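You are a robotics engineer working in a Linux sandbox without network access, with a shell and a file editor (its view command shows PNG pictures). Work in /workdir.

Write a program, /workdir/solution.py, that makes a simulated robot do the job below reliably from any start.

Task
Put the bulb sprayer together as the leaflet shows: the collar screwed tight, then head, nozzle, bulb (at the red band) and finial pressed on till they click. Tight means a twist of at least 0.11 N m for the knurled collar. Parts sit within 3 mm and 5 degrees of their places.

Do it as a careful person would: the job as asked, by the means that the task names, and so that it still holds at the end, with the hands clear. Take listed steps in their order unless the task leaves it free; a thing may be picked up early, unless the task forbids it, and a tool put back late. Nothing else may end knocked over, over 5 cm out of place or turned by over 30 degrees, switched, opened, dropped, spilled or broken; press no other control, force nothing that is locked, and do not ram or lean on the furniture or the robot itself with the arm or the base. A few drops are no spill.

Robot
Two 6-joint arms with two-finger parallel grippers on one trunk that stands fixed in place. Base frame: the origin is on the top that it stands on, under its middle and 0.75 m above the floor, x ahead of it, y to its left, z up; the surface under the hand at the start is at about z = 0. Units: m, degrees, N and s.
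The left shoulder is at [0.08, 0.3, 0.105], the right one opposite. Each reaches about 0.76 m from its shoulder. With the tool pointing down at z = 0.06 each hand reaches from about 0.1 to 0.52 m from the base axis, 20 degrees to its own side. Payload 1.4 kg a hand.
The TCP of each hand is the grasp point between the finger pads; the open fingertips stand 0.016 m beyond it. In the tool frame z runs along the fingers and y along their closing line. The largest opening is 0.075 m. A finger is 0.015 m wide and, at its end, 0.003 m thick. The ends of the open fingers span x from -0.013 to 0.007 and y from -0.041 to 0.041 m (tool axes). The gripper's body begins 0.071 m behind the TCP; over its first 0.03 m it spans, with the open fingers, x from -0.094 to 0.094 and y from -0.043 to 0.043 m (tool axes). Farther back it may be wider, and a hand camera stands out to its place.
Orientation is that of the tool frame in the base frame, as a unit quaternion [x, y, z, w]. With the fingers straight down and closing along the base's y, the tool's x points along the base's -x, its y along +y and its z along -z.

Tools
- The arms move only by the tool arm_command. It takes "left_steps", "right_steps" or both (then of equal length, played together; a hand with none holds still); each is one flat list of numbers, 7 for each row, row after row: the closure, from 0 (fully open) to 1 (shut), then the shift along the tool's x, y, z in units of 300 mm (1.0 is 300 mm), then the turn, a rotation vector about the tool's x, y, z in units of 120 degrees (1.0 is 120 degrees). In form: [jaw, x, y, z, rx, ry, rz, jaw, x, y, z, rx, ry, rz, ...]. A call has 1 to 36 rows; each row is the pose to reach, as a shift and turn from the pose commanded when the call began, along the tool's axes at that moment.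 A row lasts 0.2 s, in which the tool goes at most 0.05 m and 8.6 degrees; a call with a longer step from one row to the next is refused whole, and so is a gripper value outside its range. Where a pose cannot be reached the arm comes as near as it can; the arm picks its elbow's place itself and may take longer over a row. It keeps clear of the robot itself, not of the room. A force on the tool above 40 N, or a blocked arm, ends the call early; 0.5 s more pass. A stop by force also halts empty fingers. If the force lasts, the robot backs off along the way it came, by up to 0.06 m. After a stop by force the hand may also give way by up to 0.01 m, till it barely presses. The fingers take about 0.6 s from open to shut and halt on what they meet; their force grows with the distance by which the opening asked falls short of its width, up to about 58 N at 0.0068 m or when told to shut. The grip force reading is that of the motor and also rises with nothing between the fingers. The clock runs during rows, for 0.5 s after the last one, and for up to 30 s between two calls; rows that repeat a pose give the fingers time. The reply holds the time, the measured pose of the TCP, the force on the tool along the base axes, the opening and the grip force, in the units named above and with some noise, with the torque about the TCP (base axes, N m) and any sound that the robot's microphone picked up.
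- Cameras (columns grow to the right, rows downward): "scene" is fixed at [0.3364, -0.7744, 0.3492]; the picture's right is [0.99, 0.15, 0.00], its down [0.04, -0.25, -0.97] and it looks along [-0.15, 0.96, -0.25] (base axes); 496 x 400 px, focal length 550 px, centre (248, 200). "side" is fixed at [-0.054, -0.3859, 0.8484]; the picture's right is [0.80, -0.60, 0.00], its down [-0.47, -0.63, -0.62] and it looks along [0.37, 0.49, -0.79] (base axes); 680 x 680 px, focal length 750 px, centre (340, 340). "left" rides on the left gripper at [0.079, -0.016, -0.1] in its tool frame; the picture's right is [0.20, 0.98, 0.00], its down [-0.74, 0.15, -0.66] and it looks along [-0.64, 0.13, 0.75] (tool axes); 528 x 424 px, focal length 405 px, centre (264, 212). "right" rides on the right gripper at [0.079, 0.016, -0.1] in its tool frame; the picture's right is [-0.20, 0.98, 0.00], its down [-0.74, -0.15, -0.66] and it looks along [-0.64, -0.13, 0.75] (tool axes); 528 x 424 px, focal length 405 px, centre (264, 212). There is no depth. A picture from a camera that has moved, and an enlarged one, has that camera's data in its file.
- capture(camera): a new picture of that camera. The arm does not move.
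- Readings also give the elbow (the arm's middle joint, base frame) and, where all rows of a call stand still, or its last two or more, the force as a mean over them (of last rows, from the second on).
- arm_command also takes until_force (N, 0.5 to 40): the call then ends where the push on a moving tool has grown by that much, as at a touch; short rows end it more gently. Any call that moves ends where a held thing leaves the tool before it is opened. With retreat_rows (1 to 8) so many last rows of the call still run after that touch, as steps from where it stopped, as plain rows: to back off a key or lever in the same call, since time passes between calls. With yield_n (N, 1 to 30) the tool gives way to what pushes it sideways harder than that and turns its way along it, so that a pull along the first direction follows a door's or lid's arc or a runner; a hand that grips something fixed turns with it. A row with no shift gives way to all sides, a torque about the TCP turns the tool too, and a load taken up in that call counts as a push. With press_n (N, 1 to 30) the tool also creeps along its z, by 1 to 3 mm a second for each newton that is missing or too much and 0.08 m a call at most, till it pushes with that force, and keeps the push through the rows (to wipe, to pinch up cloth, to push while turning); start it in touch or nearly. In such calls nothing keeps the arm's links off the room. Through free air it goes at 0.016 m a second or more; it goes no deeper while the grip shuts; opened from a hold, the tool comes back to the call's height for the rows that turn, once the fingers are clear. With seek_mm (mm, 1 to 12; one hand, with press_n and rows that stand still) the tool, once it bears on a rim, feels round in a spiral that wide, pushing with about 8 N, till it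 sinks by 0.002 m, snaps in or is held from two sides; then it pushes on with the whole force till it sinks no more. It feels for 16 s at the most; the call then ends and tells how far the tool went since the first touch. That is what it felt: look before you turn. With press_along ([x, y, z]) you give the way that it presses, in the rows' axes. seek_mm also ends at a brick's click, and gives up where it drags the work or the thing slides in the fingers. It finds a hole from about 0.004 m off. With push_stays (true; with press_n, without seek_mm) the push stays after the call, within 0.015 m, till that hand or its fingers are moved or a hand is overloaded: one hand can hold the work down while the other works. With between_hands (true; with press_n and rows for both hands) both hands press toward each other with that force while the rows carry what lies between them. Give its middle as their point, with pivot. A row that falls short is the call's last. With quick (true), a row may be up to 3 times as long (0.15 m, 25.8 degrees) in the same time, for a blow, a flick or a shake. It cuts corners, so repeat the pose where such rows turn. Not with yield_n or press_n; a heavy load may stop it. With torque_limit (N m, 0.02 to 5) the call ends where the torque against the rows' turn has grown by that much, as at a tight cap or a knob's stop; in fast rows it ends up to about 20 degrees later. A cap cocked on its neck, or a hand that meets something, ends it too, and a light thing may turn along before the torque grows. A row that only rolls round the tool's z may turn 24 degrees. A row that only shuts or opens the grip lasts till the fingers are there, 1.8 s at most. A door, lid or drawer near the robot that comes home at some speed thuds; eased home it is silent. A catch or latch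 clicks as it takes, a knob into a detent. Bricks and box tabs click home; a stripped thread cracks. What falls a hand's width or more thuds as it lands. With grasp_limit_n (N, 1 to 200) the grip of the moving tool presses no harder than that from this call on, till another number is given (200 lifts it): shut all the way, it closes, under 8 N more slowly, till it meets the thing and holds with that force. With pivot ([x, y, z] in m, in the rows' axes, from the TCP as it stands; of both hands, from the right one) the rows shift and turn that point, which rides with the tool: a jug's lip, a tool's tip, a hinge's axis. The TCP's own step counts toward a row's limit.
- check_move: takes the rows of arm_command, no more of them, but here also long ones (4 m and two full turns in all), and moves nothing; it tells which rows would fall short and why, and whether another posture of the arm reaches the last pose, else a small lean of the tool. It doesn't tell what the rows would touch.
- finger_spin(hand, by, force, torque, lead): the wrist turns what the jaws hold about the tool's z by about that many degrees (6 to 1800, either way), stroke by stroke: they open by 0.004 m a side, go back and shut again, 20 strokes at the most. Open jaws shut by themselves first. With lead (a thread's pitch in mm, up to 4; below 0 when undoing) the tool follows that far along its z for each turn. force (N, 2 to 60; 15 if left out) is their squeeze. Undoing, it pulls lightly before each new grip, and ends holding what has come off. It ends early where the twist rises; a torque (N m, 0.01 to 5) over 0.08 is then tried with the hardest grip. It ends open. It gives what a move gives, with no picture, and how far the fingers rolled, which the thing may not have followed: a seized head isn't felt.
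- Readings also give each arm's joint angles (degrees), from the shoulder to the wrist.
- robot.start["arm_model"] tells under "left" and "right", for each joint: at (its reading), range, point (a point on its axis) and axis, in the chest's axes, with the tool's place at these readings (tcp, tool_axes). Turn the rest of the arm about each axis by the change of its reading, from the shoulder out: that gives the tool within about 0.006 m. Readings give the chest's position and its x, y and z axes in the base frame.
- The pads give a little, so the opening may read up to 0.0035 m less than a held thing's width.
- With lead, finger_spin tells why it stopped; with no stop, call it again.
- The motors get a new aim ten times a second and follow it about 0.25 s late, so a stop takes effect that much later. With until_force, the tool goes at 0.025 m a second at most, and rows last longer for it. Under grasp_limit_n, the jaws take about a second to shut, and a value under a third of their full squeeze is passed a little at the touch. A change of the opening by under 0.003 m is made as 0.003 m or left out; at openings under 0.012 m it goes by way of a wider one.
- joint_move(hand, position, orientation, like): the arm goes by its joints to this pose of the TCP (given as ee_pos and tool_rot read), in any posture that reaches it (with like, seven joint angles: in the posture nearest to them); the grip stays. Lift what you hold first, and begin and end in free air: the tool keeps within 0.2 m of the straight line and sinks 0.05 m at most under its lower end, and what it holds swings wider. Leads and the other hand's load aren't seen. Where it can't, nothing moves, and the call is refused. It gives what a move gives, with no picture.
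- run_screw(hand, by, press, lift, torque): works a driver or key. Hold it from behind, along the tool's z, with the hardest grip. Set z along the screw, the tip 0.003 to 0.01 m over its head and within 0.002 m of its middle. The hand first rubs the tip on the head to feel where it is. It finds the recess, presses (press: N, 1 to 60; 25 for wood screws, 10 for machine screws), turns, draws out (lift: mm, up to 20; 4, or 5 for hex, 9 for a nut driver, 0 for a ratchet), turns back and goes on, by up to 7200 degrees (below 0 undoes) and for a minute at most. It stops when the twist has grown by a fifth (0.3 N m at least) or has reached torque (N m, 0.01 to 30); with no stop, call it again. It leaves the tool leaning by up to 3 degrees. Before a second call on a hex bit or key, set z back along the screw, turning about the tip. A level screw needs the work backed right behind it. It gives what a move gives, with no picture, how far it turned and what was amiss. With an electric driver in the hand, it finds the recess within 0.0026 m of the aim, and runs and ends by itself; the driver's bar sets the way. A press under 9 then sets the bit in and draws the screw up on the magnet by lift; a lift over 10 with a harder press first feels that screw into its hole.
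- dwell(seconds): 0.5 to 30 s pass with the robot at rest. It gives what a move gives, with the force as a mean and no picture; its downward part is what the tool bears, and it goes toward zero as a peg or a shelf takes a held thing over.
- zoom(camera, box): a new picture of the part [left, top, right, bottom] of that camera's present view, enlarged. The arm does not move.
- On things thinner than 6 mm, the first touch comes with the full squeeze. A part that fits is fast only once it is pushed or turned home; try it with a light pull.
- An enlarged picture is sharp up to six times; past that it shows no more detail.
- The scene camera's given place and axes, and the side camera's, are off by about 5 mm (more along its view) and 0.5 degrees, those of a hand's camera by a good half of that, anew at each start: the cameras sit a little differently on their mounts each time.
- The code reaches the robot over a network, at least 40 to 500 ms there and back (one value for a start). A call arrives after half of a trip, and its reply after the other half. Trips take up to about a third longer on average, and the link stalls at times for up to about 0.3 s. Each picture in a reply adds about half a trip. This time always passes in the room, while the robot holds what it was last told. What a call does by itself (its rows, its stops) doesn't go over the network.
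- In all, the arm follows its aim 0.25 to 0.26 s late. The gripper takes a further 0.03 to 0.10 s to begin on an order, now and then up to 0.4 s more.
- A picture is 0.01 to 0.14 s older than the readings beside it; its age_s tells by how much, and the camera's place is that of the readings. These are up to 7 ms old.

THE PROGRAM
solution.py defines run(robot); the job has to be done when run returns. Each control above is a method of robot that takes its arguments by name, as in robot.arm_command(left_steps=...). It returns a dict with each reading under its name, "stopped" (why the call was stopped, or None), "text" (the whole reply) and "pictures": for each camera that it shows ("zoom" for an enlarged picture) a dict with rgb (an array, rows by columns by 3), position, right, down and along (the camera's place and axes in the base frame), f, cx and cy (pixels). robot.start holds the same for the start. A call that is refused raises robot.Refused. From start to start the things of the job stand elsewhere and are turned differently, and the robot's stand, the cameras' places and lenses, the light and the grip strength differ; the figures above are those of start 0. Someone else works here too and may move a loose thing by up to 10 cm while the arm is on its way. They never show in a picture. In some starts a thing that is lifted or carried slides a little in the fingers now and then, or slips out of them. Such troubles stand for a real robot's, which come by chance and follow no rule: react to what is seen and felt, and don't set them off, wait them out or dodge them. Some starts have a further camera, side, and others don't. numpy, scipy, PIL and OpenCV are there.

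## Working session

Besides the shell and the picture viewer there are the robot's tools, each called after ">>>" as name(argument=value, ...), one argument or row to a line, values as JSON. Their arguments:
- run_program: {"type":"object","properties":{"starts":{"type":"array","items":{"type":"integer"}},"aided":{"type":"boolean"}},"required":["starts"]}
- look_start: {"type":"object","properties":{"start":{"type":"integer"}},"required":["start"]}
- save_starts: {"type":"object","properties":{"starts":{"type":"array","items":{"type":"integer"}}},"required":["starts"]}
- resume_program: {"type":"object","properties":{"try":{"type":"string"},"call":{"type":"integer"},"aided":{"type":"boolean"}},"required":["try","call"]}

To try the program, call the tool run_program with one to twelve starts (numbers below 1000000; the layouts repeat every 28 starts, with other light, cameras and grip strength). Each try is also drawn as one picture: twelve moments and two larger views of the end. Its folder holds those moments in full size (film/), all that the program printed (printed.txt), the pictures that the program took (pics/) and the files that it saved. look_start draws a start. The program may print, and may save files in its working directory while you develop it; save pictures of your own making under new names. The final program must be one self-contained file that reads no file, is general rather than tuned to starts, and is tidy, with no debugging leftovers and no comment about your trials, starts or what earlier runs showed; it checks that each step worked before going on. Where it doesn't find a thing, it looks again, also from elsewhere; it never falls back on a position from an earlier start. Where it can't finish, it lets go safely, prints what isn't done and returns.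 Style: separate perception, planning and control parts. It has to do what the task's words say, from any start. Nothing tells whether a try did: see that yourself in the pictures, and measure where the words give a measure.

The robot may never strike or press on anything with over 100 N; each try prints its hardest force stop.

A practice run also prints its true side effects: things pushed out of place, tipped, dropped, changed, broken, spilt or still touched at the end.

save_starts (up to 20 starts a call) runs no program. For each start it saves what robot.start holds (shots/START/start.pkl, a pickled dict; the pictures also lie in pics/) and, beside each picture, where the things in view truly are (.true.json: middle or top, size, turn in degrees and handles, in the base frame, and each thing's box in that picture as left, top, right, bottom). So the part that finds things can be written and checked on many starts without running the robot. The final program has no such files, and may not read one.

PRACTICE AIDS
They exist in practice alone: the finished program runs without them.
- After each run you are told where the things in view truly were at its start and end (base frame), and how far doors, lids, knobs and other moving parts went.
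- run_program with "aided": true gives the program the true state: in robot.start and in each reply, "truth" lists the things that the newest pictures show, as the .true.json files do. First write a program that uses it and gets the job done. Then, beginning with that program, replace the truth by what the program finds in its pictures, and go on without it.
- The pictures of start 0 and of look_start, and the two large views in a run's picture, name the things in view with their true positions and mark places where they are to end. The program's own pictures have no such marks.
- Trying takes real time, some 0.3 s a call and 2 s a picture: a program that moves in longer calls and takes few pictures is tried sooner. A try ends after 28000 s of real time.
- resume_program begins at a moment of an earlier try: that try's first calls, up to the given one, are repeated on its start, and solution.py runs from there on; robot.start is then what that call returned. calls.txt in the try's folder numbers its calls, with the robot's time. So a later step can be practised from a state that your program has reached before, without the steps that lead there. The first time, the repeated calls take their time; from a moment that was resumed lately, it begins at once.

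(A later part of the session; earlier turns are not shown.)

```bash
cd /workdir; for s in 78 82; do echo "=== $s"; grep -E "^(MISHAP|== check|take|Traceback|.*Error)" runs/037_start$s/log.txt | grep -v mishap; done; grep -n -A75 "checkpoint fitbulb" runs/037_start78/log.txt | cut -c1-260
```

```text
=== 78
== checkpoint survey call 37 real 60s
== checkpoint survey call 59 real 109s
take flacon left lean -10 LAY #59
take ring right lean 0  #74
MISHAP #87 the left hand stopped on its way: stopped in row 19 (left hand): the arm was blocked (upper arm on something outside); the commanded pose is now the measured one | travel:1865 < watch:2085 < present:2075 < fit:2152
MISHAP #90 the left hand stopped on its way: out of reach | travel:1865 < watch:2085 < present:2075 < fit:2152
take ring right lean 0  #96
== checkpoint fitring call 127 real 252s
take tube left lean -15  #129
== checkpoint fittube call 154 real 303s
take collar left lean 0  #156
== checkpoint fitcollar call 180 real 351s
== checkpoint tightencollar call 210 real 447s
take head right lean 115 LAY #212
take head left lean 70  #227
== checkpoint fithead call 264 real 571s
take nozzle right lean -90  #275
take flacon left lean 15  #283
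== checkpoint fitnozzle call 324 real 698s
take bulb right lean 90  #326
take flacon left lean -46  #349
== checkpoint fitbulb call 380 real 820s
take finial left lean -65  #382
MISHAP #480 the finial is not where it was | measure:1973 < line_up:2096 < put_on:2124 < fit:2153
MISHAP #482 no place to lay the finial down | laying:1591 < regroup:2237 < persist:2246
MISHAP #484 no place to lay the finial down | laying:1591 < regroup:2237 < persist:2246
MISHAP #486 no place to lay the finial down | laying:1591 < regroup:2237 < persist:2246
MISHAP #488 no place to lay the finial down | laying:1591 < regroup:2237 < persist:2246
MISHAP #489 no place to lay the finial down | laying:1591 < regroup:2237 < persist:2246
=== 82
== checkpoint survey call 36 real 57s
== checkpoint survey call 36 real 63s
take flacon left lean -10 LAY #36
take ring right lean 0  #50
== checkpoint fitring call 93 real 168s
take tube left lean -15  #95
== checkpoint fittube call 129 real 227s
take collar left lean 0  #131
== checkpoint fitcollar call 154 real 271s
== checkpoint tightencollar call 188 real 368s
take head left lean 75 LAY #189
take head left lean 75  #205
== checkpoint fithead call 233 real 481s
take nozzle right lean -90  #245
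take flacon left lean -16  #254
== checkpoint fitnozzle call 293 real 591s
take bulb right lean 90  #295
take flacon left lean -61  #311
== checkpoint fitbulb call 378 real 758s
take finial left lean -65  #380
MISHAP #436 the push was cut short: stopped in row 4 (left hand): the force on the tool passed its limit at 40 N (the readings are from after the stop); the commanded pose is now the measured one | push:1783 < press_home:2108 < put_on:2133 < fit:2153
MISHAP #531 the finial is not where it was | measure:1973 < press_home:2113 < put_on:2133 < fit:2153
MISHAP #533 no place to lay the finial down | laying:1591 < regroup:2237 < persist:2246
MISHAP #534 no place to lay the finial down | laying:1591 < regroup:2237 < persist:2246
MISHAP #535 no place to lay the finial down | laying:1591 < regroup:2237 < persist:2246
MISHAP #536 no place to lay the finial down | laying:1591 < regroup:2237 < persist:2246
413:== checkpoint fitbulb call 380 real 820s
414-   cpu 77
415-   #381 756s arm_command {} r F[ 1.3  0.  -0.5] T[0.05, -0.02, 0.0] gap23.2  hardest press of base, trunk or arm so far: 43 N
416-   #382 check every row is in reach
417-take finial left lean -65  #382
418-   #383 check every row is in reach
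419-   #384 758s arm_command {} l F[ 4.2 -2.  -0.6] T[-0.01, -0.04, 0.01] gap75.0  hardest press of base, trunk or arm so far: 43 N
420-   #385 763s arm_command {} l F[-0.5  1.4  2.7] T[0.01, 0.04, -0.05] gap75.0  hardest press of base, trunk or arm so far: 43 N
421-  fit108 finial d[ 0.1  0.2 -0.5] a1.7 s0.62 c0.75; views
422-   #387 765s arm_command {} l F[ 0.3 -0.5  2.8] T[0.05, 0.06, 0.03] gap29.1  hardest press of base, trunk or arm so far: 43 N
423-   #388 766s arm_command {'until_force': 9} l F[-0.2  0.9  1.7] T[0.01, 0.07, -0.02] gap29.1  hardest press of base, trunk or arm so far: 43 N
424-   #389 767s arm_command {} l F[2.3 4.2 0.6] T[-0.07, 0.0, -0.08] gap29.1  hardest press of base, trunk or arm so far: 43 N
425-   #390 768s arm_command {} l F[-0.4  1.   3. ] T[-0.03, 0.02, -0.02] gap29.1  hardest press of base, trunk or arm so far: 43 N
426-  steer 0.7/3.6 0.3/0.9
427-   #391 769s arm_command {} l F[-0.7  0.1  0.7] T[-0.03, 0.02, -0.01] gap14.9  hardest press of base, trunk or arm so far: 43 N
428-  shut left 14.9 #391
429-   #392 782s arm_command {} l F[-0.9 -0.4  2.8] T[0.0, -0.01, 0.11] gap14.9  hardest press of base, trunk or arm so far: 43 N
430-   #393 784s arm_command {} r F[ 0.6 -0.6 -0.4] T[0.07, -0.06, 0.01] gap74.7  hardest press of base, trunk or arm so far: 43 N
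431-   #394 788s arm_command {} r F[-2.7 -1.5 -0.4] T[-0.07, -0.04, -0.06] gap74.7  hardest press of base, trunk or arm so far: 43 N
432-  pair396 x4 finial d[-2.3  0.3  0. ] a4.7 s0.58 c0.51; flacon d[ 5.4  1.1 -0.7] a0.3 s0.75 c0.98; view [ 0.1  0.1 -3.1]
433-   #397 792s arm_command {} l F[-0.3  3.4 -3.2] T[-0.05, -0.07, 0.06] gap14.9  hardest press of base, trunk or arm so far: 43 N
434-   #398 793s arm_command {} l F[-1.6  0.   1.4] T[0.03, -0.03, 0.08] gap14.9  hardest press of base, trunk or arm so far: 43 N
435-   #399 794s arm_command {} l F[ 0.2 -3.1  1.5] T[0.02, -0.01, 0.04] gap14.9  hardest press of base, trunk or arm so far: 43 N
436-   #400 795s arm_command {} l F[ 0.8 -1.2  2. ] T[-0.01, 0.03, 0.0] gap14.9  hardest press of base, trunk or arm so far: 43 N
437-   #401 796s arm_command {} l F[-0.2  3.7 -1.8] T[-0.01, -0.06, 0.02] gap14.9  hardest press of base, trunk or arm so far: 43 N
438-   #402 797s arm_command {} l F[-0.5  1.9 -1.7] T[0.03, 0.0, 0.03] gap14.9  hardest press of base, trunk or arm so far: 43 N
439-   #403 798s arm_command {} l F[ 1.3  2.7 -2.2] T[-0.04, -0.05, 0.0] gap14.9  hardest press of base, trunk or arm so far: 43 N
440-   #404 799s arm_command {} l F[ 0.4  2.2 -2.3] T[0.03, -0.02, 0.0] gap14.9  hardest press of base, trunk or arm so far: 43 N
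441-  steer 0.9/4.8 0.2/2.9 0.6/-0.3 0.8/-0.8 0.9/-0.8 0.9/0.0 0.8/0.5 0.8/0.7
442-  pair406 x6 finial d[-1.7  0.6 -0.1] a4.0 s0.63 c0.49; flacon d[-1.4 -0.3  0.3] a0.4 s0.74 c0.97; view [-1.4  0.1  0.5]
443-   #407 803s arm_command {} l F[ 1.1 -3.8  1.8] T[0.03, 0.13, -0.07] gap14.9  hardest press of base, trunk or arm so far: 43 N
444-   #408 804s arm_command {} l F[ 0.7 -3.2  2.6] T[0.02, 0.08, -0.02] gap14.9  hardest press of base, trunk or arm so far: 43 N
445-  steer 0.9/2.8 0.4/0.3
446-  pair410 x8 finial d[ 0.5 -0.3  0.2] a3.7 s0.52 c0.46; flacon d[ 0.4 -0.9 -0.2] a0.5 s0.72 c0.96; view [ 0.2  0.1 -0.3]
447-   #411 808s arm_command {} l F[-1.3  3.9 -3.4] T[-0.04, -0.02, 0.04] gap14.9  hardest press of base, trunk or arm so far: 43 N
448-   #412 810s arm_command {} l F[-1.   0.   0.8] T[0.04, -0.01, 0.07] gap14.9  hardest press of base, trunk or arm so far: 43 N
449-   #413 810s arm_command {} l F[ 0.2 -2.7  2.4] T[0.15, 0.01, -0.04] gap14.9  hardest press of base, trunk or arm so far: 43 N
450-   #414 812s arm_command {} l F[-1.4  2.9 -2.1] T[0.1, -0.02, -0.01] gap14.9  hardest press of base, trunk or arm so far: 43 N
451-   #415 812s arm_command {} l F[-1.5 -0.8  0.5] T[0.04, 0.0, 0.04] gap14.9  hardest press of base, trunk or arm so far: 43 N
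452-  steer 1.3/5.4 0.5/4.1 1.7/0.2 1.2/-0.6 0.5/0.2
453-  pair417 x8 finial d[-0.1 -0.  -0. ] a0.9 s0.47 c0.48; flacon d[ 0.5 -0.6  0.2] a0.3 s0.76 c0.97; view [0.  0.2 0.1]
454-  lined  off finial [0.3 0.6 9.3] angle 1.2
455-   #418 817s arm_command {'until_force': 8} l F[-1.7  1.5  7.2] T[0.07, 0.1, -0.05] gap14.9  hardest press of base, trunk or arm so far: 43 N
456-  pair420 x3 finial d[ 1.8 -0.4 -0.1] a0.5 s0.68 c0.48; flacon d[ 4.4 -3.6 -0.2] a1.6 s0.72 c0.95; view [ 0.7 -0.4 -1.2]
457-  entered  off finial [0.1 1.3 6.7] angle 3.6
458-   #421 822s arm_command {} r F[ 2.  -0.7  0.5] T[-0.02, 0.13, -0.03] gap74.7  hardest press of base, trunk or arm so far: 43 N
459-   #422 823s arm_command {} l F[-1.7  4.2 -2.9] T[-0.08, -0.09, 0.08] gap14.9  hardest press of base, trunk or arm so far: 43 N
460-   #423 824s arm_command {} l F[-0.9  3.4 -1.8] T[0.04, 0.03, -0.06] gap14.9  hardest press of base, trunk or arm so far: 43 N
461-   #424 825s arm_command {} l F[-0.3 -2.8  2. ] T[0.02, 0.07, -0.04] gap14.9  hardest press of base, trunk or arm so far: 43 N
462-   #425 826s arm_command {} l F[ 0.6 -2.9  1. ] T[0.08, 0.02, -0.05] gap14.9  hardest press of base, trunk or arm so far: 43 N
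463-   #426 827s arm_command {} l F[ 1.  -0.5 -1.4] T[0.02, 0.01, -0.07] gap14.9  hardest press of base, trunk or arm so far: 43 N
464-  steer 2.9/-2.3 2.0/-2.4 0.7/-0.6 0.7/-0.6 0.5/-0.4
465-  pair428 x3 finial d[-1.9  0.4  0.2] a1.1 s0.49 c0.46; flacon d[-1.4  1.4  0.2] a1.4 s0.80 c0.95; view [-2.  -0.1 -1.5]
466-   #429 830s arm_command {} l F[ 1.1 -3.7  1.8] T[0.02, 0.07, -0.07] gap14.9  hardest press of base, trunk or arm so far: 43 N
467-   #430 831s arm_command {} l F[ 1.2 -3.2  1.4] T[0.03, 0.02, -0.07] gap14.9  hardest press of base, trunk or arm so far: 43 N
468-   #431 832s arm_command {} l F[ 1.7 -3.5  1.4] T[0.01, 0.03, -0.08] gap14.9  hardest press of base, trunk or arm so far: 43 N
469-  steer 1.1/0.1 0.5/0.7 0.1/0.1
470-  pair433 x3 finial d[ 3.1 -0.7  0.1] a0.7 s0.61 c0.43; flacon d[-0.6 -0.1  0. ] a0.1 s0.79 c0.94; view [ 0.2  0.7 -0.1]
471-   #434 835s arm_command {} l F[ 1.6  4.1 -2.1] T[-0.05, 0.01, -0.07] gap14.9  hardest press of base, trunk or arm so far: 43 N
472-   #435 836s arm_command {} l F[ 0.   4.3 -2.3] T[-0.1, -0.04, -0.04] gap14.9  hardest press of base, trunk or arm so far: 43 N
473-  steer 0.6/0.4 0.4/-0.1
474-  pair437 x3 finial d[ 0.2 -0.  -0. ] a0.2 s0.69 c0.46; flacon d[-0.1 -0.1 -0.3] a0.3 s0.78 c0.94; view [-0.1  0.2 -0.4]
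475-  lined  off finial [-0.2 -0.1  9.4] angle 0.3
476-   #438 840s arm_command {'until_force': 8} l F[-1.4 -0.7  7.3] T[0.08, 0.02, -0.06] gap14.9  hardest press of base, trunk or arm so far: 43 N
477-  pair440 x3 finial d[ 1.3 -0.3  0.1] a1.5 s0.69 c0.41; flacon d[ 5.5 -3.3  0.3] a2.0 s0.68 c0.93; view [ 0.1 -1.4 -0.3]
478-  entered  off finial [-0.4  0.4  7.7] angle 2.2
479-   #441 843s arm_command {} l F[-0.7 -0.2  8.7] T[0.01, -0.02, -0.05] gap14.9  hardest press of base, trunk or arm so far: 43 N
480-    push 6.0 [ 1.6 -0.2  1.7] [-0.3 -0.8  0.4] F[-0.7 -0.9  9.6]
481-   #442 845s arm_command {} l F[-1.4  0.5 10.8] T[0.0, -0.05, 0.0] gap14.9  hardest press of base, trunk or arm so far: 43 N
482-    push 7.8 [1.3 0.1 1.9] [ 0.1 -0.5  0.4] F[-1.2  0.9 11.5]
483-   #443 846s arm_command {} l F[-2.5  1.9 11.5] T[-0.09, -0.27, 0.11] gap14.9  hardest press of base, trunk or arm so far: 43 N
484-    push 7.9 [0.1 1.2 1.2] [ 0.1 -0.1  0.1] F[-3.7  1.7 11.7]
485-   #444 848s arm_command {} l F[-1.5  1.5 15.8] T[-0.07, -0.18, 0.04] gap14.9  hardest press of base, trunk or arm so far: 43 N
486-    push 12.0 [-0.7  1.   0.9] [ 0.2 -0.2 -0.1] F[-1.5  0.8 15.8]
487-   #445 850s arm_command {} l F[-4.   2.2 18.3] T[-0.1, -0.28, 0.11] gap14.9  hardest press of base, trunk or arm so far: 43 N
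488-    push 14.9 [ 0.  -0.6  5.2] [-0.  -0.3 -0.2] F[-2.9  2.8 18.7]
```

```bash
cd /workdir; grep -n -A150 "checkpoint fithead" runs/037_start82/log.txt | cut -c1-240
```

```text
144:== checkpoint fithead call 233 real 481s
145-   cpu 48
146-  fit086 flacon d[-2.6  2.1 -0. ] a1.5 s0.49 c0.87; views
147-  steer 1.1/1.2 0.1/1.5
148-  shut left 27.2 #241
149-   #245 check every row is in reach
150-take nozzle right lean -90  #245
151-   #246 check every row is in reach
152-  fit087 nozzle d[-0.7 -1.4  0.4] a0.1 s0.87 c0.95; views
153-  steer 0.6/3.5 0.2/1.3 0.4/0.5
154-  shut right 11.3 #254
155-take flacon left lean -16  #254
156-   #256 check every row is in reach
157-  fit088 flacon d[-1.2  1.7  0.3] a0.9 s0.50 c0.94; views
158-  steer 0.3/2.7 0.9/0.8
159-  shut left 13.5 #264
160-  pair267 x3 nozzle d[-0.5 -0.5  0.4] a0.2 s0.93 c0.63; flacon d[-1.2 -1.9  0.4] a0.5 s0.71 c0.93; view [-1.9 -2.4  0.4]
161-  steer 0.4/6.6 0.3/4.7 0.2/1.8
162-  pair272 x3 nozzle d[-0.  0. -0.] a0.1 s0.91 c0.67; flacon d[-0.6  0.2  0.3] a0.3 s0.71 c0.94; view [-0.5  0.3  0.7]
163-  lined  off nozzle [-0.4  0.5 12.9] angle 0.6
164-   #273 507s arm_command {'until_force': 8} r F[9.9 1.4 0.6] T[0.06, 0.03, 0.01] gap11.3  
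165-  pair275 x3 nozzle d[-0.1 -0.4  0.2] a0.1 s0.89 c0.60; flacon d[-1.5 -0.3  0.5] a0.3 s0.75 c0.94; view [-1.7 -0.6 -0.1]
166-  entered  off nozzle [-2.2  0.7  7.7] angle 2.1
167-  steer 0.2/-2.0 0.7/-2.6 0.8/-1.6 1.1/-0.2 0.1/-0.1
168-  pair282 x3 nozzle d[0.1 0.2 0. ] a0.3 s0.92 c0.65; flacon d[ 0.9  0.2 -0.1] a0.5 s0.73 c0.94; view [ 1.   0.1 -0.2]
169-  lined  off nozzle [ 0.1 -0.  10. ] angle 0.6
170-   #283 515s arm_command {'until_force': 8} r F[-4.7 -1.1 -0.8] T[0.02, -0.02, 0.02] gap11.3 STOP stopped in row 3 (right hand): the force on the tool changed by as much as was asked; the 
171-  pair285 x3 nozzle d[-0.  -0.1  0.1] a0.1 s0.92 c0.61; flacon d[ 0.9 -0.  -0.1] a0.1 s0.72 c0.94; view [ 0.8 -0.1 -0.1]
172-  entered  off nozzle [0.7 0.1 8.5] angle 0.1
173-    push 7.8 [-0.   1.1 -0.2] [ 0.  -0.3  0.1] F[ 5.7 -0.   0.6] [-0.3 -0.3 -0.4] [-0.2  0.3  0. ] F[-3.3  2.8 -3.1]
174-    push 4.8 [-2.7  0.5 -0.3] [-0.2  0.5  0.5] F[ 2.5 -0.  -0.8] [1.6 0.1 0.4] [-0.1  0.2  0.4] F[-7.5  2.  -4.8]
175-    push 14.6 [-1.9  1.1  0. ] [ 0.2 -0.5  0.6] F[11.8  3.  -1.5] [ 0.1  0.2 -0.4] [-0.5  0.6  0.4] F[-6.2 -5.1  1.1]
176-    push 13.0 [-3.9  0.8  0.2] [ 0.2 -0.2  0.6] F[10.5  2.  -0.9] [ 1.6  0.3 -0.1] [-0.4  0.3  0.5] F[-10.1  -5.6   1.3]
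177-   #290 524s arm_command {} l F[-11.6  -0.3  -3.3] T[-0.38, 0.24, -0.1] gap13.4 r F[ 6.7  2.7 -1.2] T[0.04, -0.14, -0.1] gap11.3  heard: snap
178-    push 11.3 [-5.7  0.8  0.2] [0.3 0.2 0.9] F[ 8.3  3.1 -1. ] [5.6 1.6 1.1] [ 0.  -0.9  0.9] F[-11.9  -2.   -3.4]
179-== checkpoint fitnozzle call 293 real 591s
180-   cpu 60
181-   #295 check every row is in reach
182-take bulb right lean 90  #295
183-   #296 check every row is in reach
184-  fit104 bulb d[-0.8 -1.6 -0.1] a0.3 s0.72 c0.95; views
185-  steer 1.4/2.9 0.7/1.6 1.0/-0.4
186-  shut right 20.7 #305
187-  steer 0.4/2.0 0.6/2.1 1.2/0.8 0.8/-0.7
188-  shut right 9.2 #311
189-take flacon left lean -61  #311
190-   #313 check every row is in reach
191-  fit105 flacon d[-3.5  2.6  0.4] a0.6 s0.57 c0.93; views
192-  steer 0.9/2.9 0.6/0.5
193-  shut left 11.6 #321
194-  pair324 x3 bulb d[ 1.   0.5 -0.2] a0.4 s0.62 c0.91; flacon d[-0.4 -0.8  0.1] a0.0 s0.80 c0.94; view [-0.8  0.   0.4]
195-  steer 1.2/2.3 0.2/1.6
196-  pair328 x3 bulb d[-0.7 -0.8  0.4] a0.8 s0.76 c0.91; flacon d[-0.6 -1.   0.4] a0.5 s0.76 c0.95; view [-0.6 -1.   0.4]
197-  lined  off bulb [ 0.1 -0.  12.1] angle 0.3
198-   #329 586s arm_command {'until_force': 8} r F[-6.4 -2.5  0.6] T[-0.05, -0.02, -0.04] gap11.3  
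199-  pair331 x3 bulb d[-0.4 -0.9  0.2] a0.4 s0.73 c0.93; flacon d[ 0.6 -0.5  0.8] a1.4 s0.82 c0.95; view [ 0.7 -1.2  0.6]
200-  entered  off bulb [-0.4  1.8  6.9] angle 2.7
201-  steer 0.6/0.1 1.1/-0.4 0.3/-0.1
202-  pair336 x3 bulb d[-0.  -0.2  0.2] a0.2 s0.85 c0.92; flacon d[-1.2  0.2  0.1] a0.2 s0.80 c0.94; view [-0.8  0.  -0. ]
203-  steer 1.3/4.1 1.3/1.7 0.7/0.3 0.7/0.3 0.6/-0.4 0.5/-0.3 0.7/-0.4 0.9/0.0
204-  pair346 x3 bulb d[-0.2 -0.2  0.1] a0.1 s0.75 c0.94; flacon d[ 0.2 -0.4 -0. ] a0.2 s0.76 c0.95; view [ 0.1 -0.4  0.2]
205-  steer 0.3/0.3
206-  pair349 x3 bulb d[-0.1 -0.2  0.1] a0.1 s0.78 c0.92; flacon d[-0.1 -0.1 -0.2] a0.1 s0.79 c0.95; view [-0.2 -0.1 -0.1]
207-  lined  off bulb [ 0.6  0.  10.2] angle 0.2
208-   #350 604s arm_command {'until_force': 8} r F[-7.7 -2.1 -1.5] T[0.0, -0.01, -0.03] gap11.3  
209-  pair352 x3 bulb d[-0.1 -0.1 -0.1] a0.3 s0.66 c0.92; flacon d[0.9 0.3 0.8] a1.1 s0.86 c0.94; view [ 1.  -0.1  0.3]
210-  entered  off bulb [0.3 1.3 6.6] angle 2.0
211-  steer 1.2/-0.2 1.1/-0.2 0.1/-1.1
212-  pair357 x3 bulb d[0.3 0.2 0. ] a0.4 s0.67 c0.93; flacon d[-1.1  0.2 -0.5] a0.5 s0.77 c0.94; view [-1.1  0.3 -0.1]
213-  steer 0.3/2.8 1.3/2.1 1.0/0.5 0.5/0.6 0.6/0.5 0.4/0.4
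214-  pair365 x3 bulb d[-0.3 -0.2  0.2] a0.4 s0.78 c0.92; flacon d[ 0.7 -0.6 -0.3] a0.2 s0.81 c0.95; view [ 0.7 -0.6 -0.2]
215-  lined  off bulb [ 0.2  0.5 10.9] angle 0.2
216-   #366 617s arm_command {'until_force': 8} r F[ 5.8  0.8 -0.3] T[0.04, 0.06, 0.08] gap11.3 STOP stopped in row 3 (right hand): the force on the tool changed by as much as was asked; the 
217-  pair368 x3 bulb d[-0.1 -0.1 -0.1] a0.3 s0.70 c0.93; flacon d[-1.4  0.3  0.8] a0.2 s0.78 c0.94; view [-1.3  0.1  0.6]
218-  entered  off bulb [0.5 0.  6.2] angle 0.9
219-    push 3.8 [ 4.2 -0.  -0.8] [-0.2 -0.6 -0.7] F[-1.2  0.8 -1.7] [-2.  -1.   0.5] [-0.1 -0.1 -0.4] F[6.3 0.3 1.5]
220-    push 11.9 [ 3.5 -0.3 -0.8] [-0.5  0.2 -0.4] F[-8.6 -2.7 -1. ] [ 0.6 -0.6  0.8] [-0.2 -0.4 -0.1] F[4.9 1.9 1. ]
221-    push 12.3 [ 3.9 -0.8 -1.2] [-0.2  0.4 -0.2] F[-8.9 -3.  -0.9] [-1.4 -1.3  0.6] [ 0.1 -0.5 -0.4] F[11.2  4.   0.1]
222-    push 14.4 [ 4.1 -0.8 -1.3] [-0.2  0.4 -0.4] F[-10.2  -5.7  -1.6] [-1.1 -1.2  0.3] [ 0.2 -0.6 -0.4] F[11.9  5.2 -0. ]
223-    push 17.7 [ 4.7 -0.9 -1.5] [-0.5  0.5 -0.5] F[-13.5  -6.4  -2.2] [ 0.2 -1.7  0.2] [ 0.1 -0.8 -0.3] F[11.1  6.   1.4]
224-    push 22.9 [ 4.5 -1.3 -2.1] [-0.5  0.9 -0.5] F[-18.5  -8.   -1.3] [ 0.9 -1.8  0.4] [-0.1 -0.8 -0.1] F[15.9  7.4  2.6]
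225-   #375 630s arm_command {} l F[17.9  6.5  1.9] T[0.29, 0.0, 0.19] gap11.6 r F[-15.6  -6.   -5. ] T[0.08, 0.13, 0.46] gap11.3  heard: snap
226-    push 19.8 [ 5.7 -0.6 -1.6] [-0.6  0.4 -0.8] F[-15.8  -5.9  -5.1] [-1.7 -0.9 -0.5] [ 0.1 -0.3 -0.6] F[17.4  5.8  2.1]
227-== checkpoint fitbulb call 378 real 758s
228-   cpu 75
229-   #380 check every row is in reach
230-take finial left lean -65  #380
231-  fit136 finial d[-2.5 -0.5 -0.3] a1.4 s0.45 c0.80; views
232-   #385 655s arm_command {'until_force': 9} l F[0.6 0.6 2.1] T[-0.03, 0.0, -0.01] gap29.5  the left forearm leant on something, up to 10 N | heard: pop
233-  steer 1.4/2.7 1.9/0.5 1.1/0.5 0.3/0.0
234-  shut left 14.9 #390
235-  pair395 x4 finial d[ 0.  -1.2  0.7] a2.1 s0.70 c0.52; flacon d[11.5  0.9 -0.3] a8.6 s0.71 c0.98; view [-0.1 -0.1 -0.7]
236-  steer 0.4/3.9 1.5/0.9 0.5/0.6
237-  pair400 x3 finial d[ 0.1  0.  -0. ] a2.9 s0.60 c0.52; flacon d[-0.9  0.2 -0.1] a0.5 s0.76 c0.97; view [-0.6  2.2 -0.8]
238-  steer 1.5/4.8 0.4/3.6 0.5/1.0
239-  pair405 x3 finial d[-0.1  0.1  0. ] a0.2 s0.63 c0.57; flacon d[ 0.  -1.4  0.3] a0.4 s0.75 c0.97; view [ 0.  -0.3  0.2]
240-  steer 1.3/-0.8 1.0/-2.1 2.2/0.1 1.1/0.8 1.1/0.8 1.2/-0.4 0.4/-0.3
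241-  pair414 x3 finial d[ 1.5 -0.7 -0. ] a0.4 s0.69 c0.54; flacon d[ 0.1 -0.2  0.1] a0.3 s0.75 c0.97; view [0.  0.4 0.2]
242-  steer 1.1/1.5 0.5/0.1 0.8/-0.7 0.8/0.4 0.3/-0.0
243-  pair421 x3 finial d[-0.1  0.1  0. ] a0.3 s0.69 c0.56; flacon d[ 0.5 -0.4 -0.1] a0.3 s0.78 c0.98; view [ 0.3  0.1 -0.1]
244-  lined  off finial [ 0.1 -0.4  9.3] angle 0.3
245-   #422 702s arm_command {'until_force': 8} l F[-1.  -1.3  5.6] T[-0.02, 0.04, -0.02] gap14.9  
246-  pair424 x3 finial d[-0.   0.  -0.1] a0.2 s0.68 c0.50; flacon d[ 3.9 -4.7  0.4] a1.4 s0.72 c0.97; view [-0.3 -0.4 -0.6]
247-  entered  off finial [ 0.4 -0.4  7.4] angle 3.3
248-    push 4.2 [1.5 0.1 0.7] [ 0.1 -0.6  0.4] F[-0.8  1.   7. ]
249-    push 6.4 [ 1.3 -0.1  1.3] [ 0.4 -0.5  0.2] F[-1.1  1.9  9.2]
250-    push 7.2 [ 0.8  2.  -1.2] [ 0.8 -0.1  0. ] F[-2.6  1.3 10.1]
251-    push 11.2 [0.7 0.8 3.5] [-0.4 -0.6 -0.2] F[-1.6  2.1 14. ]
252-    push 14.7 [ 1.5 -1.4  7. ] [-0.6 -0.6 -0. ] F[-1.   2.9 17.6]
253-    push 16.0 [1.1 1.2 5.6] [ 0.1 -0.3  0.3] F[-1.3  2.5 18.9]
254-    push 19.3 [1.  1.7 5.9] [ 0.3 -0.3  0.2] F[-1.3  3.8 22.1]
255-    push 21.5 [1.9 1.1 6.3] [-0.1 -0.4  0.3] F[-1.7  0.5 24.4]
256-    push 22.3 [2.1 0.8 5.7] [ 0.3 -0.2  0.4] F[-3.4  6.9 25.2]
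257-    push 25.6 [ 1.6 -0.8  6.9] [-0.2 -0.2  0.3] F[ 0.8  2.  28.4]
258-    push 25.6 [1.2 0.2 5.1] [ 0.2 -0.2  0.3] F[ 3.3  0.9 28.4]
259-   #436 722s arm_command {} l F[-2.1  3.3  4.5] T[-0.15, -0.14, 0.06] gap15.1 STOP stopped in row 4 (left hand): the force on the tool passed its limit at 40 N (the readings are from after the stop); the commanded pose is now the measur
260-MISHAP #436 the push was cut short: stopped in row 4 (left hand): the force on the tool passed its limit at 40 N (the readings are from after the stop); the commanded pose is now the measured one | push:1783 < press_home:2108 < put_on:2
261-== checkpoint mishap436 call 436 real 875s
262-  pair441 x8 finial d[-2.9 -0.7 11. ] a12.5 s0.53 c0.46; flacon d[-1.9  2.3 -0.6] a0.5 s0.75 c0.96; view [-0.7  3.3 -3.1]
263-  steer 1.3/5.4 0.6/3.6 0.6/0.2 0.3/0.0
264-  pair447 x8 finial d[ 1.  -0.4 -0.2] a0.6 s0.40 c0.34; flacon d[ 1.2 -1.2  0.3] a0.4 s0.78 c0.97; view [ 1.5 -0.2  0.3]
265-  steer 0.2/-1.4 0.7/-0.1 0.6/0.6 0.7/0.6 0.7/0.4 0.5/0.2
266-  pair455 x8 finial d[0.  0.1 0.1] a1.2 s0.48 c0.35; flacon d[-0.9 -0.6 -0.1] a0.5 s0.76 c0.97; view [-0.6  0.  -0. ]
267-  lined  off finial [-0.2  0.3  9.7] angle 1.3
268-   #456 753s arm_command {'until_force': 8} l F[ 0.3 -2.4  5.8] T[0.01, 0.05, -0.05] gap15.1  
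269-  pair458 x8 finial d[ 0. -0. -0.] a1.1 s0.45 c0.39; flacon d[ 0.2 -1.3 -0.4] a0.2 s0.73 c0.95; view [ 0.1  0.1 -0.3]
270-  entered  off finial [-2.3  0.7  3.2] angle 3.1
271-    push 2.6 [ 0.3  0.8 -0.3] [ 0.  -0.1  0. ] F[-1.2  1.2  5.5]
272-    push 4.7 [0.6 0.2 0.2] [ 0.4 -0.5  0. ] F[-1.4  3.9  7.6]
273-    push 9.7 [ 2.3 -1.   2.4] [-0.6 -0.7  0.3] F[-2.4  0.8 12.6]
274-    push 10.9 [ 2.1 -0.8  2.2] [-0.1 -0.6  0.2] F[-0.8  1.3 13.8]
275-    push 11.6 [ 1.1 -0.2  2.4] [-0.2 -0.6  0.2] F[ 1.8 -0.5 14.5]
276-    push 10.1 [ 0.8  0.6 -0.8] [ 0.7 -0.1  0.1] F[ 1.2  0.8 13.1]
277-    push 12.5 [ 1.2  0.1 -0.5] [0.1 0.1 0.2] F[ 1.6  0.9 15.4]
278-    push 13.7 [1.1 1.  1.7] [-0.6 -0.4  0.3] F[ 4.3 -0.3 16.6]
279-    push 15.9 [2.2 0.9 2.7] [-0.1 -0.3  0.5] F[ 3.9  1.  18.8]
280-    push 18.8 [2.1 0.4 3.6] [ 0.2 -0.4  0.3] F[ 6.2  2.9 21.7]
281-    push 21.2 [2.5 0.6 4.3] [-0.1 -0.8  0.4] F[ 6.3 -1.  24.1]
282-    push 22.1 [2.2 1.  4.4] [ 0.2 -0.6  0.3] F[ 6.   0.2 25. ]
283-    push 23.9 [2.5 0.7 4.8] [ 0.2 -0.7  0.3] F[ 6.2  4.1 26.8]
284-    push 27.0 [2.8 0.8 5.5] [ 0.2 -0.6  0.4] F[ 7.4 -1.1 29.9]
285-    push 30.8 [ 2.5 -0.2  6.9] [-0.2 -0.8  0.4] F[ 8.7 -0.2 33.7]
286-   #475 781s arm_command {'until_force': 8} l F[-1.5  1.2  3.1] T[-0.04, -0.11, 0.05] gap15.0  
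287-  pair477 x8 finial d[ 0.1 -0.1  0.1] a1.1 s0.49 c0.42; flacon d[-0.8  0.9 -0.6] a0.4 s0.75 c0.95; view [ 0.9  0.9 -0.5]
288-  steer 5.2/-1.0 3.6/-1.0 2.1/-1.5 1.3/-1.0 1.2/-0.7 0.9/0.4 0.5/0.5 0.5/0.3
289-  pair488 x8 finial d[2.1 0.2 1.1] a13.5 s0.36 c0.36; flacon d[-1.1 -1.4  0.9] a0.7 s0.77 c0.98; view [ 0.4  3.1 -3.5]
290-  steer 1.3/3.1 1.8/2.6 2.2/1.2 2.2/0.5 1.4/0.7 0.9/0.2 0.3/-0.5
291-  pair497 x8 finial d[0.4 0.2 0.3] a0.7 s0.33 c0.34; flacon d[-2.9  1.   0.8] a1.2 s0.69 c0.94; view [-0.4  0.6  0. ]
292-  steer 2.6/2.9 0.5/2.1
293-  pair501 x8 finial d[-0. -0.  0.] a3.1 s0.38 c0.35; flacon d[-5.5  2.3  0.7] a2.4 s0.66 c0.95; view [-0.3  0.   0.2]
294-  steer 2.3/0.9 0.8/0.3 0.4/-0.1
```

View /workdir/runs/037_start82/film.png

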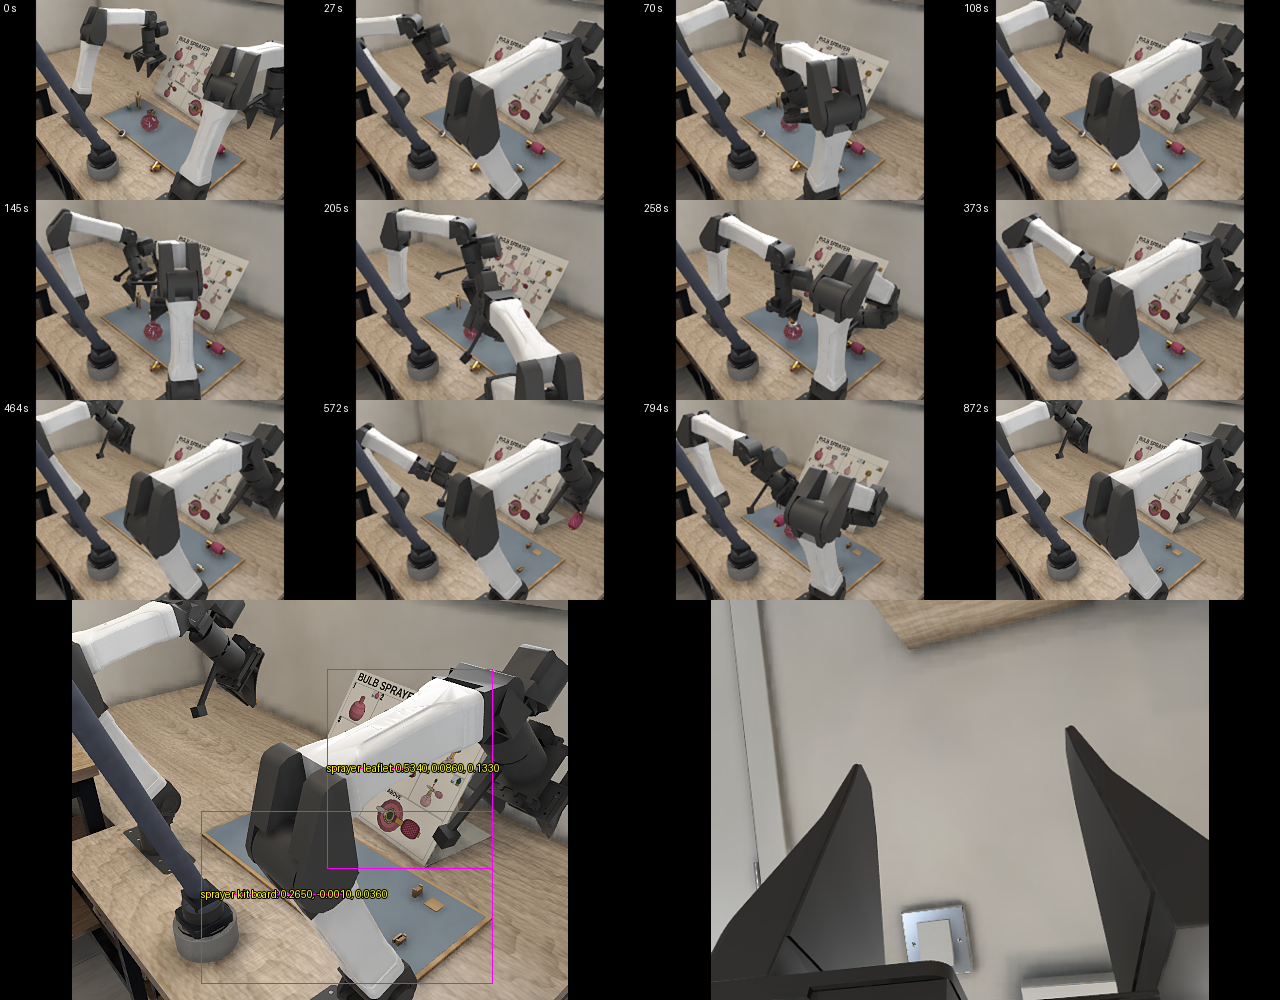

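```bash
cd /workdir; ls runs/037_start82 | grep -E "pair(3[89]|4)|fit13" | tr '\n' ' '; ls runs/037_start82/film; sed -n 1,190p src/a_head.py | grep -n -A45 "^ARM_BALLS\|^def arm_balls\|def _arm" | head -80; cat dev/off.py
```

```text
fit136_finial.jpg pair395.jpg pair395.pkl pair400.jpg pair400.pkl pair405.jpg pair405.pkl pair414.jpg pair414.pkl pair421.jpg pair421.pkl pair424.jpg pair424.pkl pair441.jpg pair441.pkl pair447.jpg pair447.pkl pair455.jpg pair455.pkl pair458.jpg pair458.pkl pair477.jpg pair477.pkl pair488.jpg pair488.pkl pair497.jpg pair497.pkl 00_0s.png
01_27s.png
02_70s.png
03_108s.png
04_145s.png
05_205s.png
06_258s.png
07_373s.png
08_464s.png
09_572s.png
10_794s.png
11_872s.png
# offline helpers
import os,sys,glob,pickle,json,time
os.environ.setdefault('OPENBLAS_NUM_THREADS','1')
for f in sorted(glob.glob('/workdir/src/[a-z]_*.py')): exec(compile(open(f).read(),f,'exec'))
np.set_printoptions(precision=4,suppress=True,linewidth=170)
def oldviews(run):
    L=pickle.load(open(run+'/log.pkl','rb')); V=[]; last={}; way={}
    for e in L:
        h=e['cam']; p=e['pic']; G=pose(p['position'],axes(p['along'],np.asarray(p['right']))); v=View(p,G,None); v.given=G; v.hand=h; q=solve_joints(h,v.given@inverse(camera_mount(h)))
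        w=way.get(h,np.zeros(6)); d=q-last.get(h,q); w=np.where(np.abs(d)>0.5,np.sign(d),w); way[h]=w; last[h]=q
        v.state=ArmState(h,q,w,e['st'][h+'_finger_gap']); v.tag=e['tag']; v.truth=e['st'].get('truth'); V.append(v)
    return V
def draw(view,bodies,others=(),k=1):
    im=cv2.resize(view.rgb,None,fx=k,fy=k,interpolation=cv2.INTER_CUBIC); solids=[s for b in bodies for s in b.solids()]+list(others)
    for b,c in zip(bodies,[(0,255,0),(0,255,255),(255,0,255),(255,255,0)]*5):
        o=Outline(view,b,solids,160)
        for u in (o.pixels+0.5)*k-0.5: cv2.circle(im,tuple(int(x) for x in np.rint(u*16)),14,c,-1,cv2.LINE_AA,4)
    return im
def sheet(ims,cols,w=None,out='/workdir/tmp/a.png'):
    if w: ims=[cv2.resize(i,(w,int(w*424/528)),interpolation=cv2.INTER_AREA) for i in ims]
    ims=list(ims)
    while len(ims)%cols: ims.append(ims[0]*0)
    cv2.imwrite(out,np.vstack([np.hstack(ims[i:i+cols]) for i in range(0,len(ims),cols)])[:,:,::-1])
def label(im,t): cv2.putText(im,t,(3,20),0,0.6,(0,0,0),4); cv2.putText(im,t,(3,20),0,0.6,(255,255,0),1); return im
def loadviews(path):
    V=[]
    for d in pickle.load(open(path,'rb')):
        v=View(dict(rgb=d['rgb'],f=d['f'],cx=d['middle'][0]+0.5,cy=d['middle'][1]+0.5),d['pose'],ArmState(**d['state'])); v.grippers=d['grippers']; v.balls=d['balls']; V.append(v)
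    return V
def load_ck(path):
    st=pickle.load(open(path,'rb')); cal=Calibration(); cal.__dict__.update(st['cal']); sc=Scene(); sc.__dict__.update(st['scene'])
    return sc,Planner(sc,cal,st['lens'])
```

```bash
cd /workdir; sed -n 60,190p src/a_head.py; python3 - <<'EOF'
import cv2,numpy as np
r='runs/037_start82/'
ims=[cv2.imread(r+f'pair{k}.jpg') for k in (395,421,424,441,458,477)]
cv2.imwrite('tmp/a.png',np.vstack([np.hstack(ims[i:i+2]) for i in (0,2,4)])[::1,::1])
im=cv2.imread('tmp/a.png'); cv2.imwrite('tmp/a.png',cv2.resize(im,None,fx=0.8,fy=0.8,interpolation=cv2.INTER_AREA))
EOF
```

```text
def turn_between(a, b):
    """The smallest rotation that takes direction a to direction b."""
    axis = np.cross(a, b)
    return turn(axis, angle_between(a, b)) if norm(axis) > 1e-9 else np.eye(3)


def axes(z, x):
    """Rotation with the given z axis and its x axis as near to x as can be."""
    z = unit(z)
    x = unit(x - z * np.dot(x, z))
    return np.column_stack([x, np.cross(z, x), z])


def pose(position=(0, 0, 0), rotation=np.eye(3)):
    position, rotation = np.asarray(position, float), np.asarray(rotation, float)
    out = np.zeros(np.broadcast_shapes(position.shape[:-1], rotation.shape[:-2]) + (4, 4))
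    out[..., :3, :3], out[..., :3, 3], out[..., 3, 3] = rotation, position, 1
    return out


inverse = np.linalg.inv


def apply(T, points):
    return np.asarray(points) @ T[:3, :3].T + T[:3, 3]


def shifted(T, shift):
    out = np.array(T)
    out[..., :3, 3] += shift
    return out


def twisted(T, twist, centre):
    """The pose turned about a centre by twist[3:] (radians) and shifted by twist[:3]."""
    R = Rotation.from_rotvec(twist[3:]).as_matrix()
    return pose(centre + twist[:3] + R @ (T[:3, 3] - centre), R @ T[:3, :3])


def twist_between(A, B, centre):
    """The twist about a centre that takes pose A to pose B."""
    D = B @ inverse(A)
    return np.r_[apply(D, centre) - centre, Rotation.from_matrix(D[:3, :3]).as_rotvec()]


def line_between(A, B, step=0.02, step_angle=6.0):
    """Poses on the straight way from A (left out) to B."""
    twist = twist_between(A, B, A[:3, 3])
    count = max(1, int(np.ceil(max(norm(twist[:3]) / step, np.degrees(norm(twist[3:])) / step_angle))))
    return np.array([twisted(A, twist * k / count, A[:3, 3]) for k in range(1, count + 1)])


SIDE = {"left": 1, "right": -1}
BASE = {hand: np.array([0.06, 0.3 * side, 0.105]) for hand, side in SIDE.items()}
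SHOULDER_OFFSET, UPPER_ARM, FOREARM, WRIST_DROP = 0.02, 0.264, np.array([0.245, 0, 0.06]), 0.074
WRIST_TO_TCP = np.array([0.044, 0, 0.1662])
JOINT_LOW = np.array([-148, -88, 2, -88, 2, -118.0])
JOINT_HIGH = np.array([173, 118, 175, 88, 178, 118.0])
DOWN = np.diag([-1.0, 1, -1])


def chain(hand, q):
    """Frames of the six links and of the tool for joint angles q (..., 6)."""
    q, side = np.asarray(q, float), SIDE[hand]
    steps = [(BASE[hand], Z, -side * q[..., 0]), (X * SHOULDER_OFFSET, Y, q[..., 1]),
             (Z * UPPER_ARM, Y, q[..., 2] - 90), (FOREARM, Y, q[..., 3] - 90),
             (-Z * WRIST_DROP, X, side * (q[..., 4] - 90)), (0 * Z, Z, side * q[..., 5])]
    frames, T = [], np.eye(4)
    for offset, axis, angle in steps:
        T = T @ pose(offset, turn(axis, angle))
        frames.append(T)
    return frames + [T @ pose(DOWN @ WRIST_TO_TCP, DOWN)]


def forward(hand, q):
    return chain(hand, q)[-1]


def solve_joints(hand, T):
    """Joint angles for tool poses (..., 4, 4); NaN where the arm is too short."""
    side, R = SIDE[hand], T[..., :3, :3]
    wrist = T[..., :3, 3] - R @ WRIST_TO_TCP - BASE[hand]
    swing = np.degrees(np.arctan2(wrist[..., 1], wrist[..., 0]))
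    M = turn(Z, -swing) @ R @ DOWN
    pitch = np.arctan2(M[..., 0, 2], M[..., 2, 2])
    lean = -np.degrees(np.arcsin(np.clip(M[..., 1, 2], -1, 1)))
    roll = np.degrees(np.arctan2(M[..., 1, 0], M[..., 1, 1]))
    out = norm(wrist[..., :2]) - SHOULDER_OFFSET + WRIST_DROP * np.sin(pitch)
    up = wrist[..., 2] + WRIST_DROP * np.cos(pitch)
    fore = norm(FOREARM)
    cosine = (out ** 2 + up ** 2 - UPPER_ARM ** 2 - fore ** 2) / (2 * UPPER_ARM * fore)
    bend = np.arccos(np.where(np.abs(cosine) < 1, cosine, np.nan))
    shoulder = np.degrees(np.arctan2(out, up) - np.arctan2(fore * np.sin(bend), UPPER_ARM + fore * np.cos(bend)))
    elbow = np.degrees(bend + np.arctan2(FOREARM[2], FOREARM[0]))
    return np.stack([-side * swing, shoulder, elbow, np.degrees(pitch) + 180 - shoulder - elbow,
                     90 + side * lean, side * roll], axis=-1)


def joint_margin(q):
    """Degrees to the nearest joint stop; the elbow counts as stopped before it is straight."""
    low = np.maximum(JOINT_LOW, [-999, -999, 28, -999, -999, -999])
    return np.nan_to_num(np.minimum(q - low, JOINT_HIGH - q).min(axis=-1), nan=-99)


def jacobian(hand, q):
    """Twist of the tool about its TCP for each radian of each joint."""
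    frames, side = chain(hand, q), SIDE[hand]
    spins = np.array([T[:3, :3] @ a for T, a in zip(frames, (-side * Z, Y, Y, Y, side * X, side * Z))])
    levers = frames[-1][:3, 3] - np.array([T[:3, 3] for T in frames[:6]])
    return np.hstack([np.cross(spins, levers), spins]).T, frames


LINK_MASSES = [(1, 1.2, (0, 0, 0.13)), (2, 1.0, (0.12, 0, 0.03)), (3, 0.45, (0.017, 0, -0.074)), (5, 0.7, (-0.005, 0, -0.06))]


def gravity_torques(J, frames):
    """Torque (N m) that the arm's own weight puts on each joint."""
    torque = np.zeros(6)
    for link, mass, centre in LINK_MASSES:
        lever = apply(frames[link], centre) - frames[-1][:3, 3]
        torque[:link + 1] -= 9.81 * mass * (J[2] + np.cross(J[3:].T, lever)[:, 2])[:link + 1]
    return torque


def camera_mount(hand):
    """Nominal pose of a hand's camera (x right, y down, z along) in the tool frame."""
    side = SIDE[hand]
    return pose([0.0787, -0.0164 * side, -0.1003], axes([-0.6427, 0.1332 * side, 0.7545], np.array([0.2031 * side, 0.9792, 0])))
```

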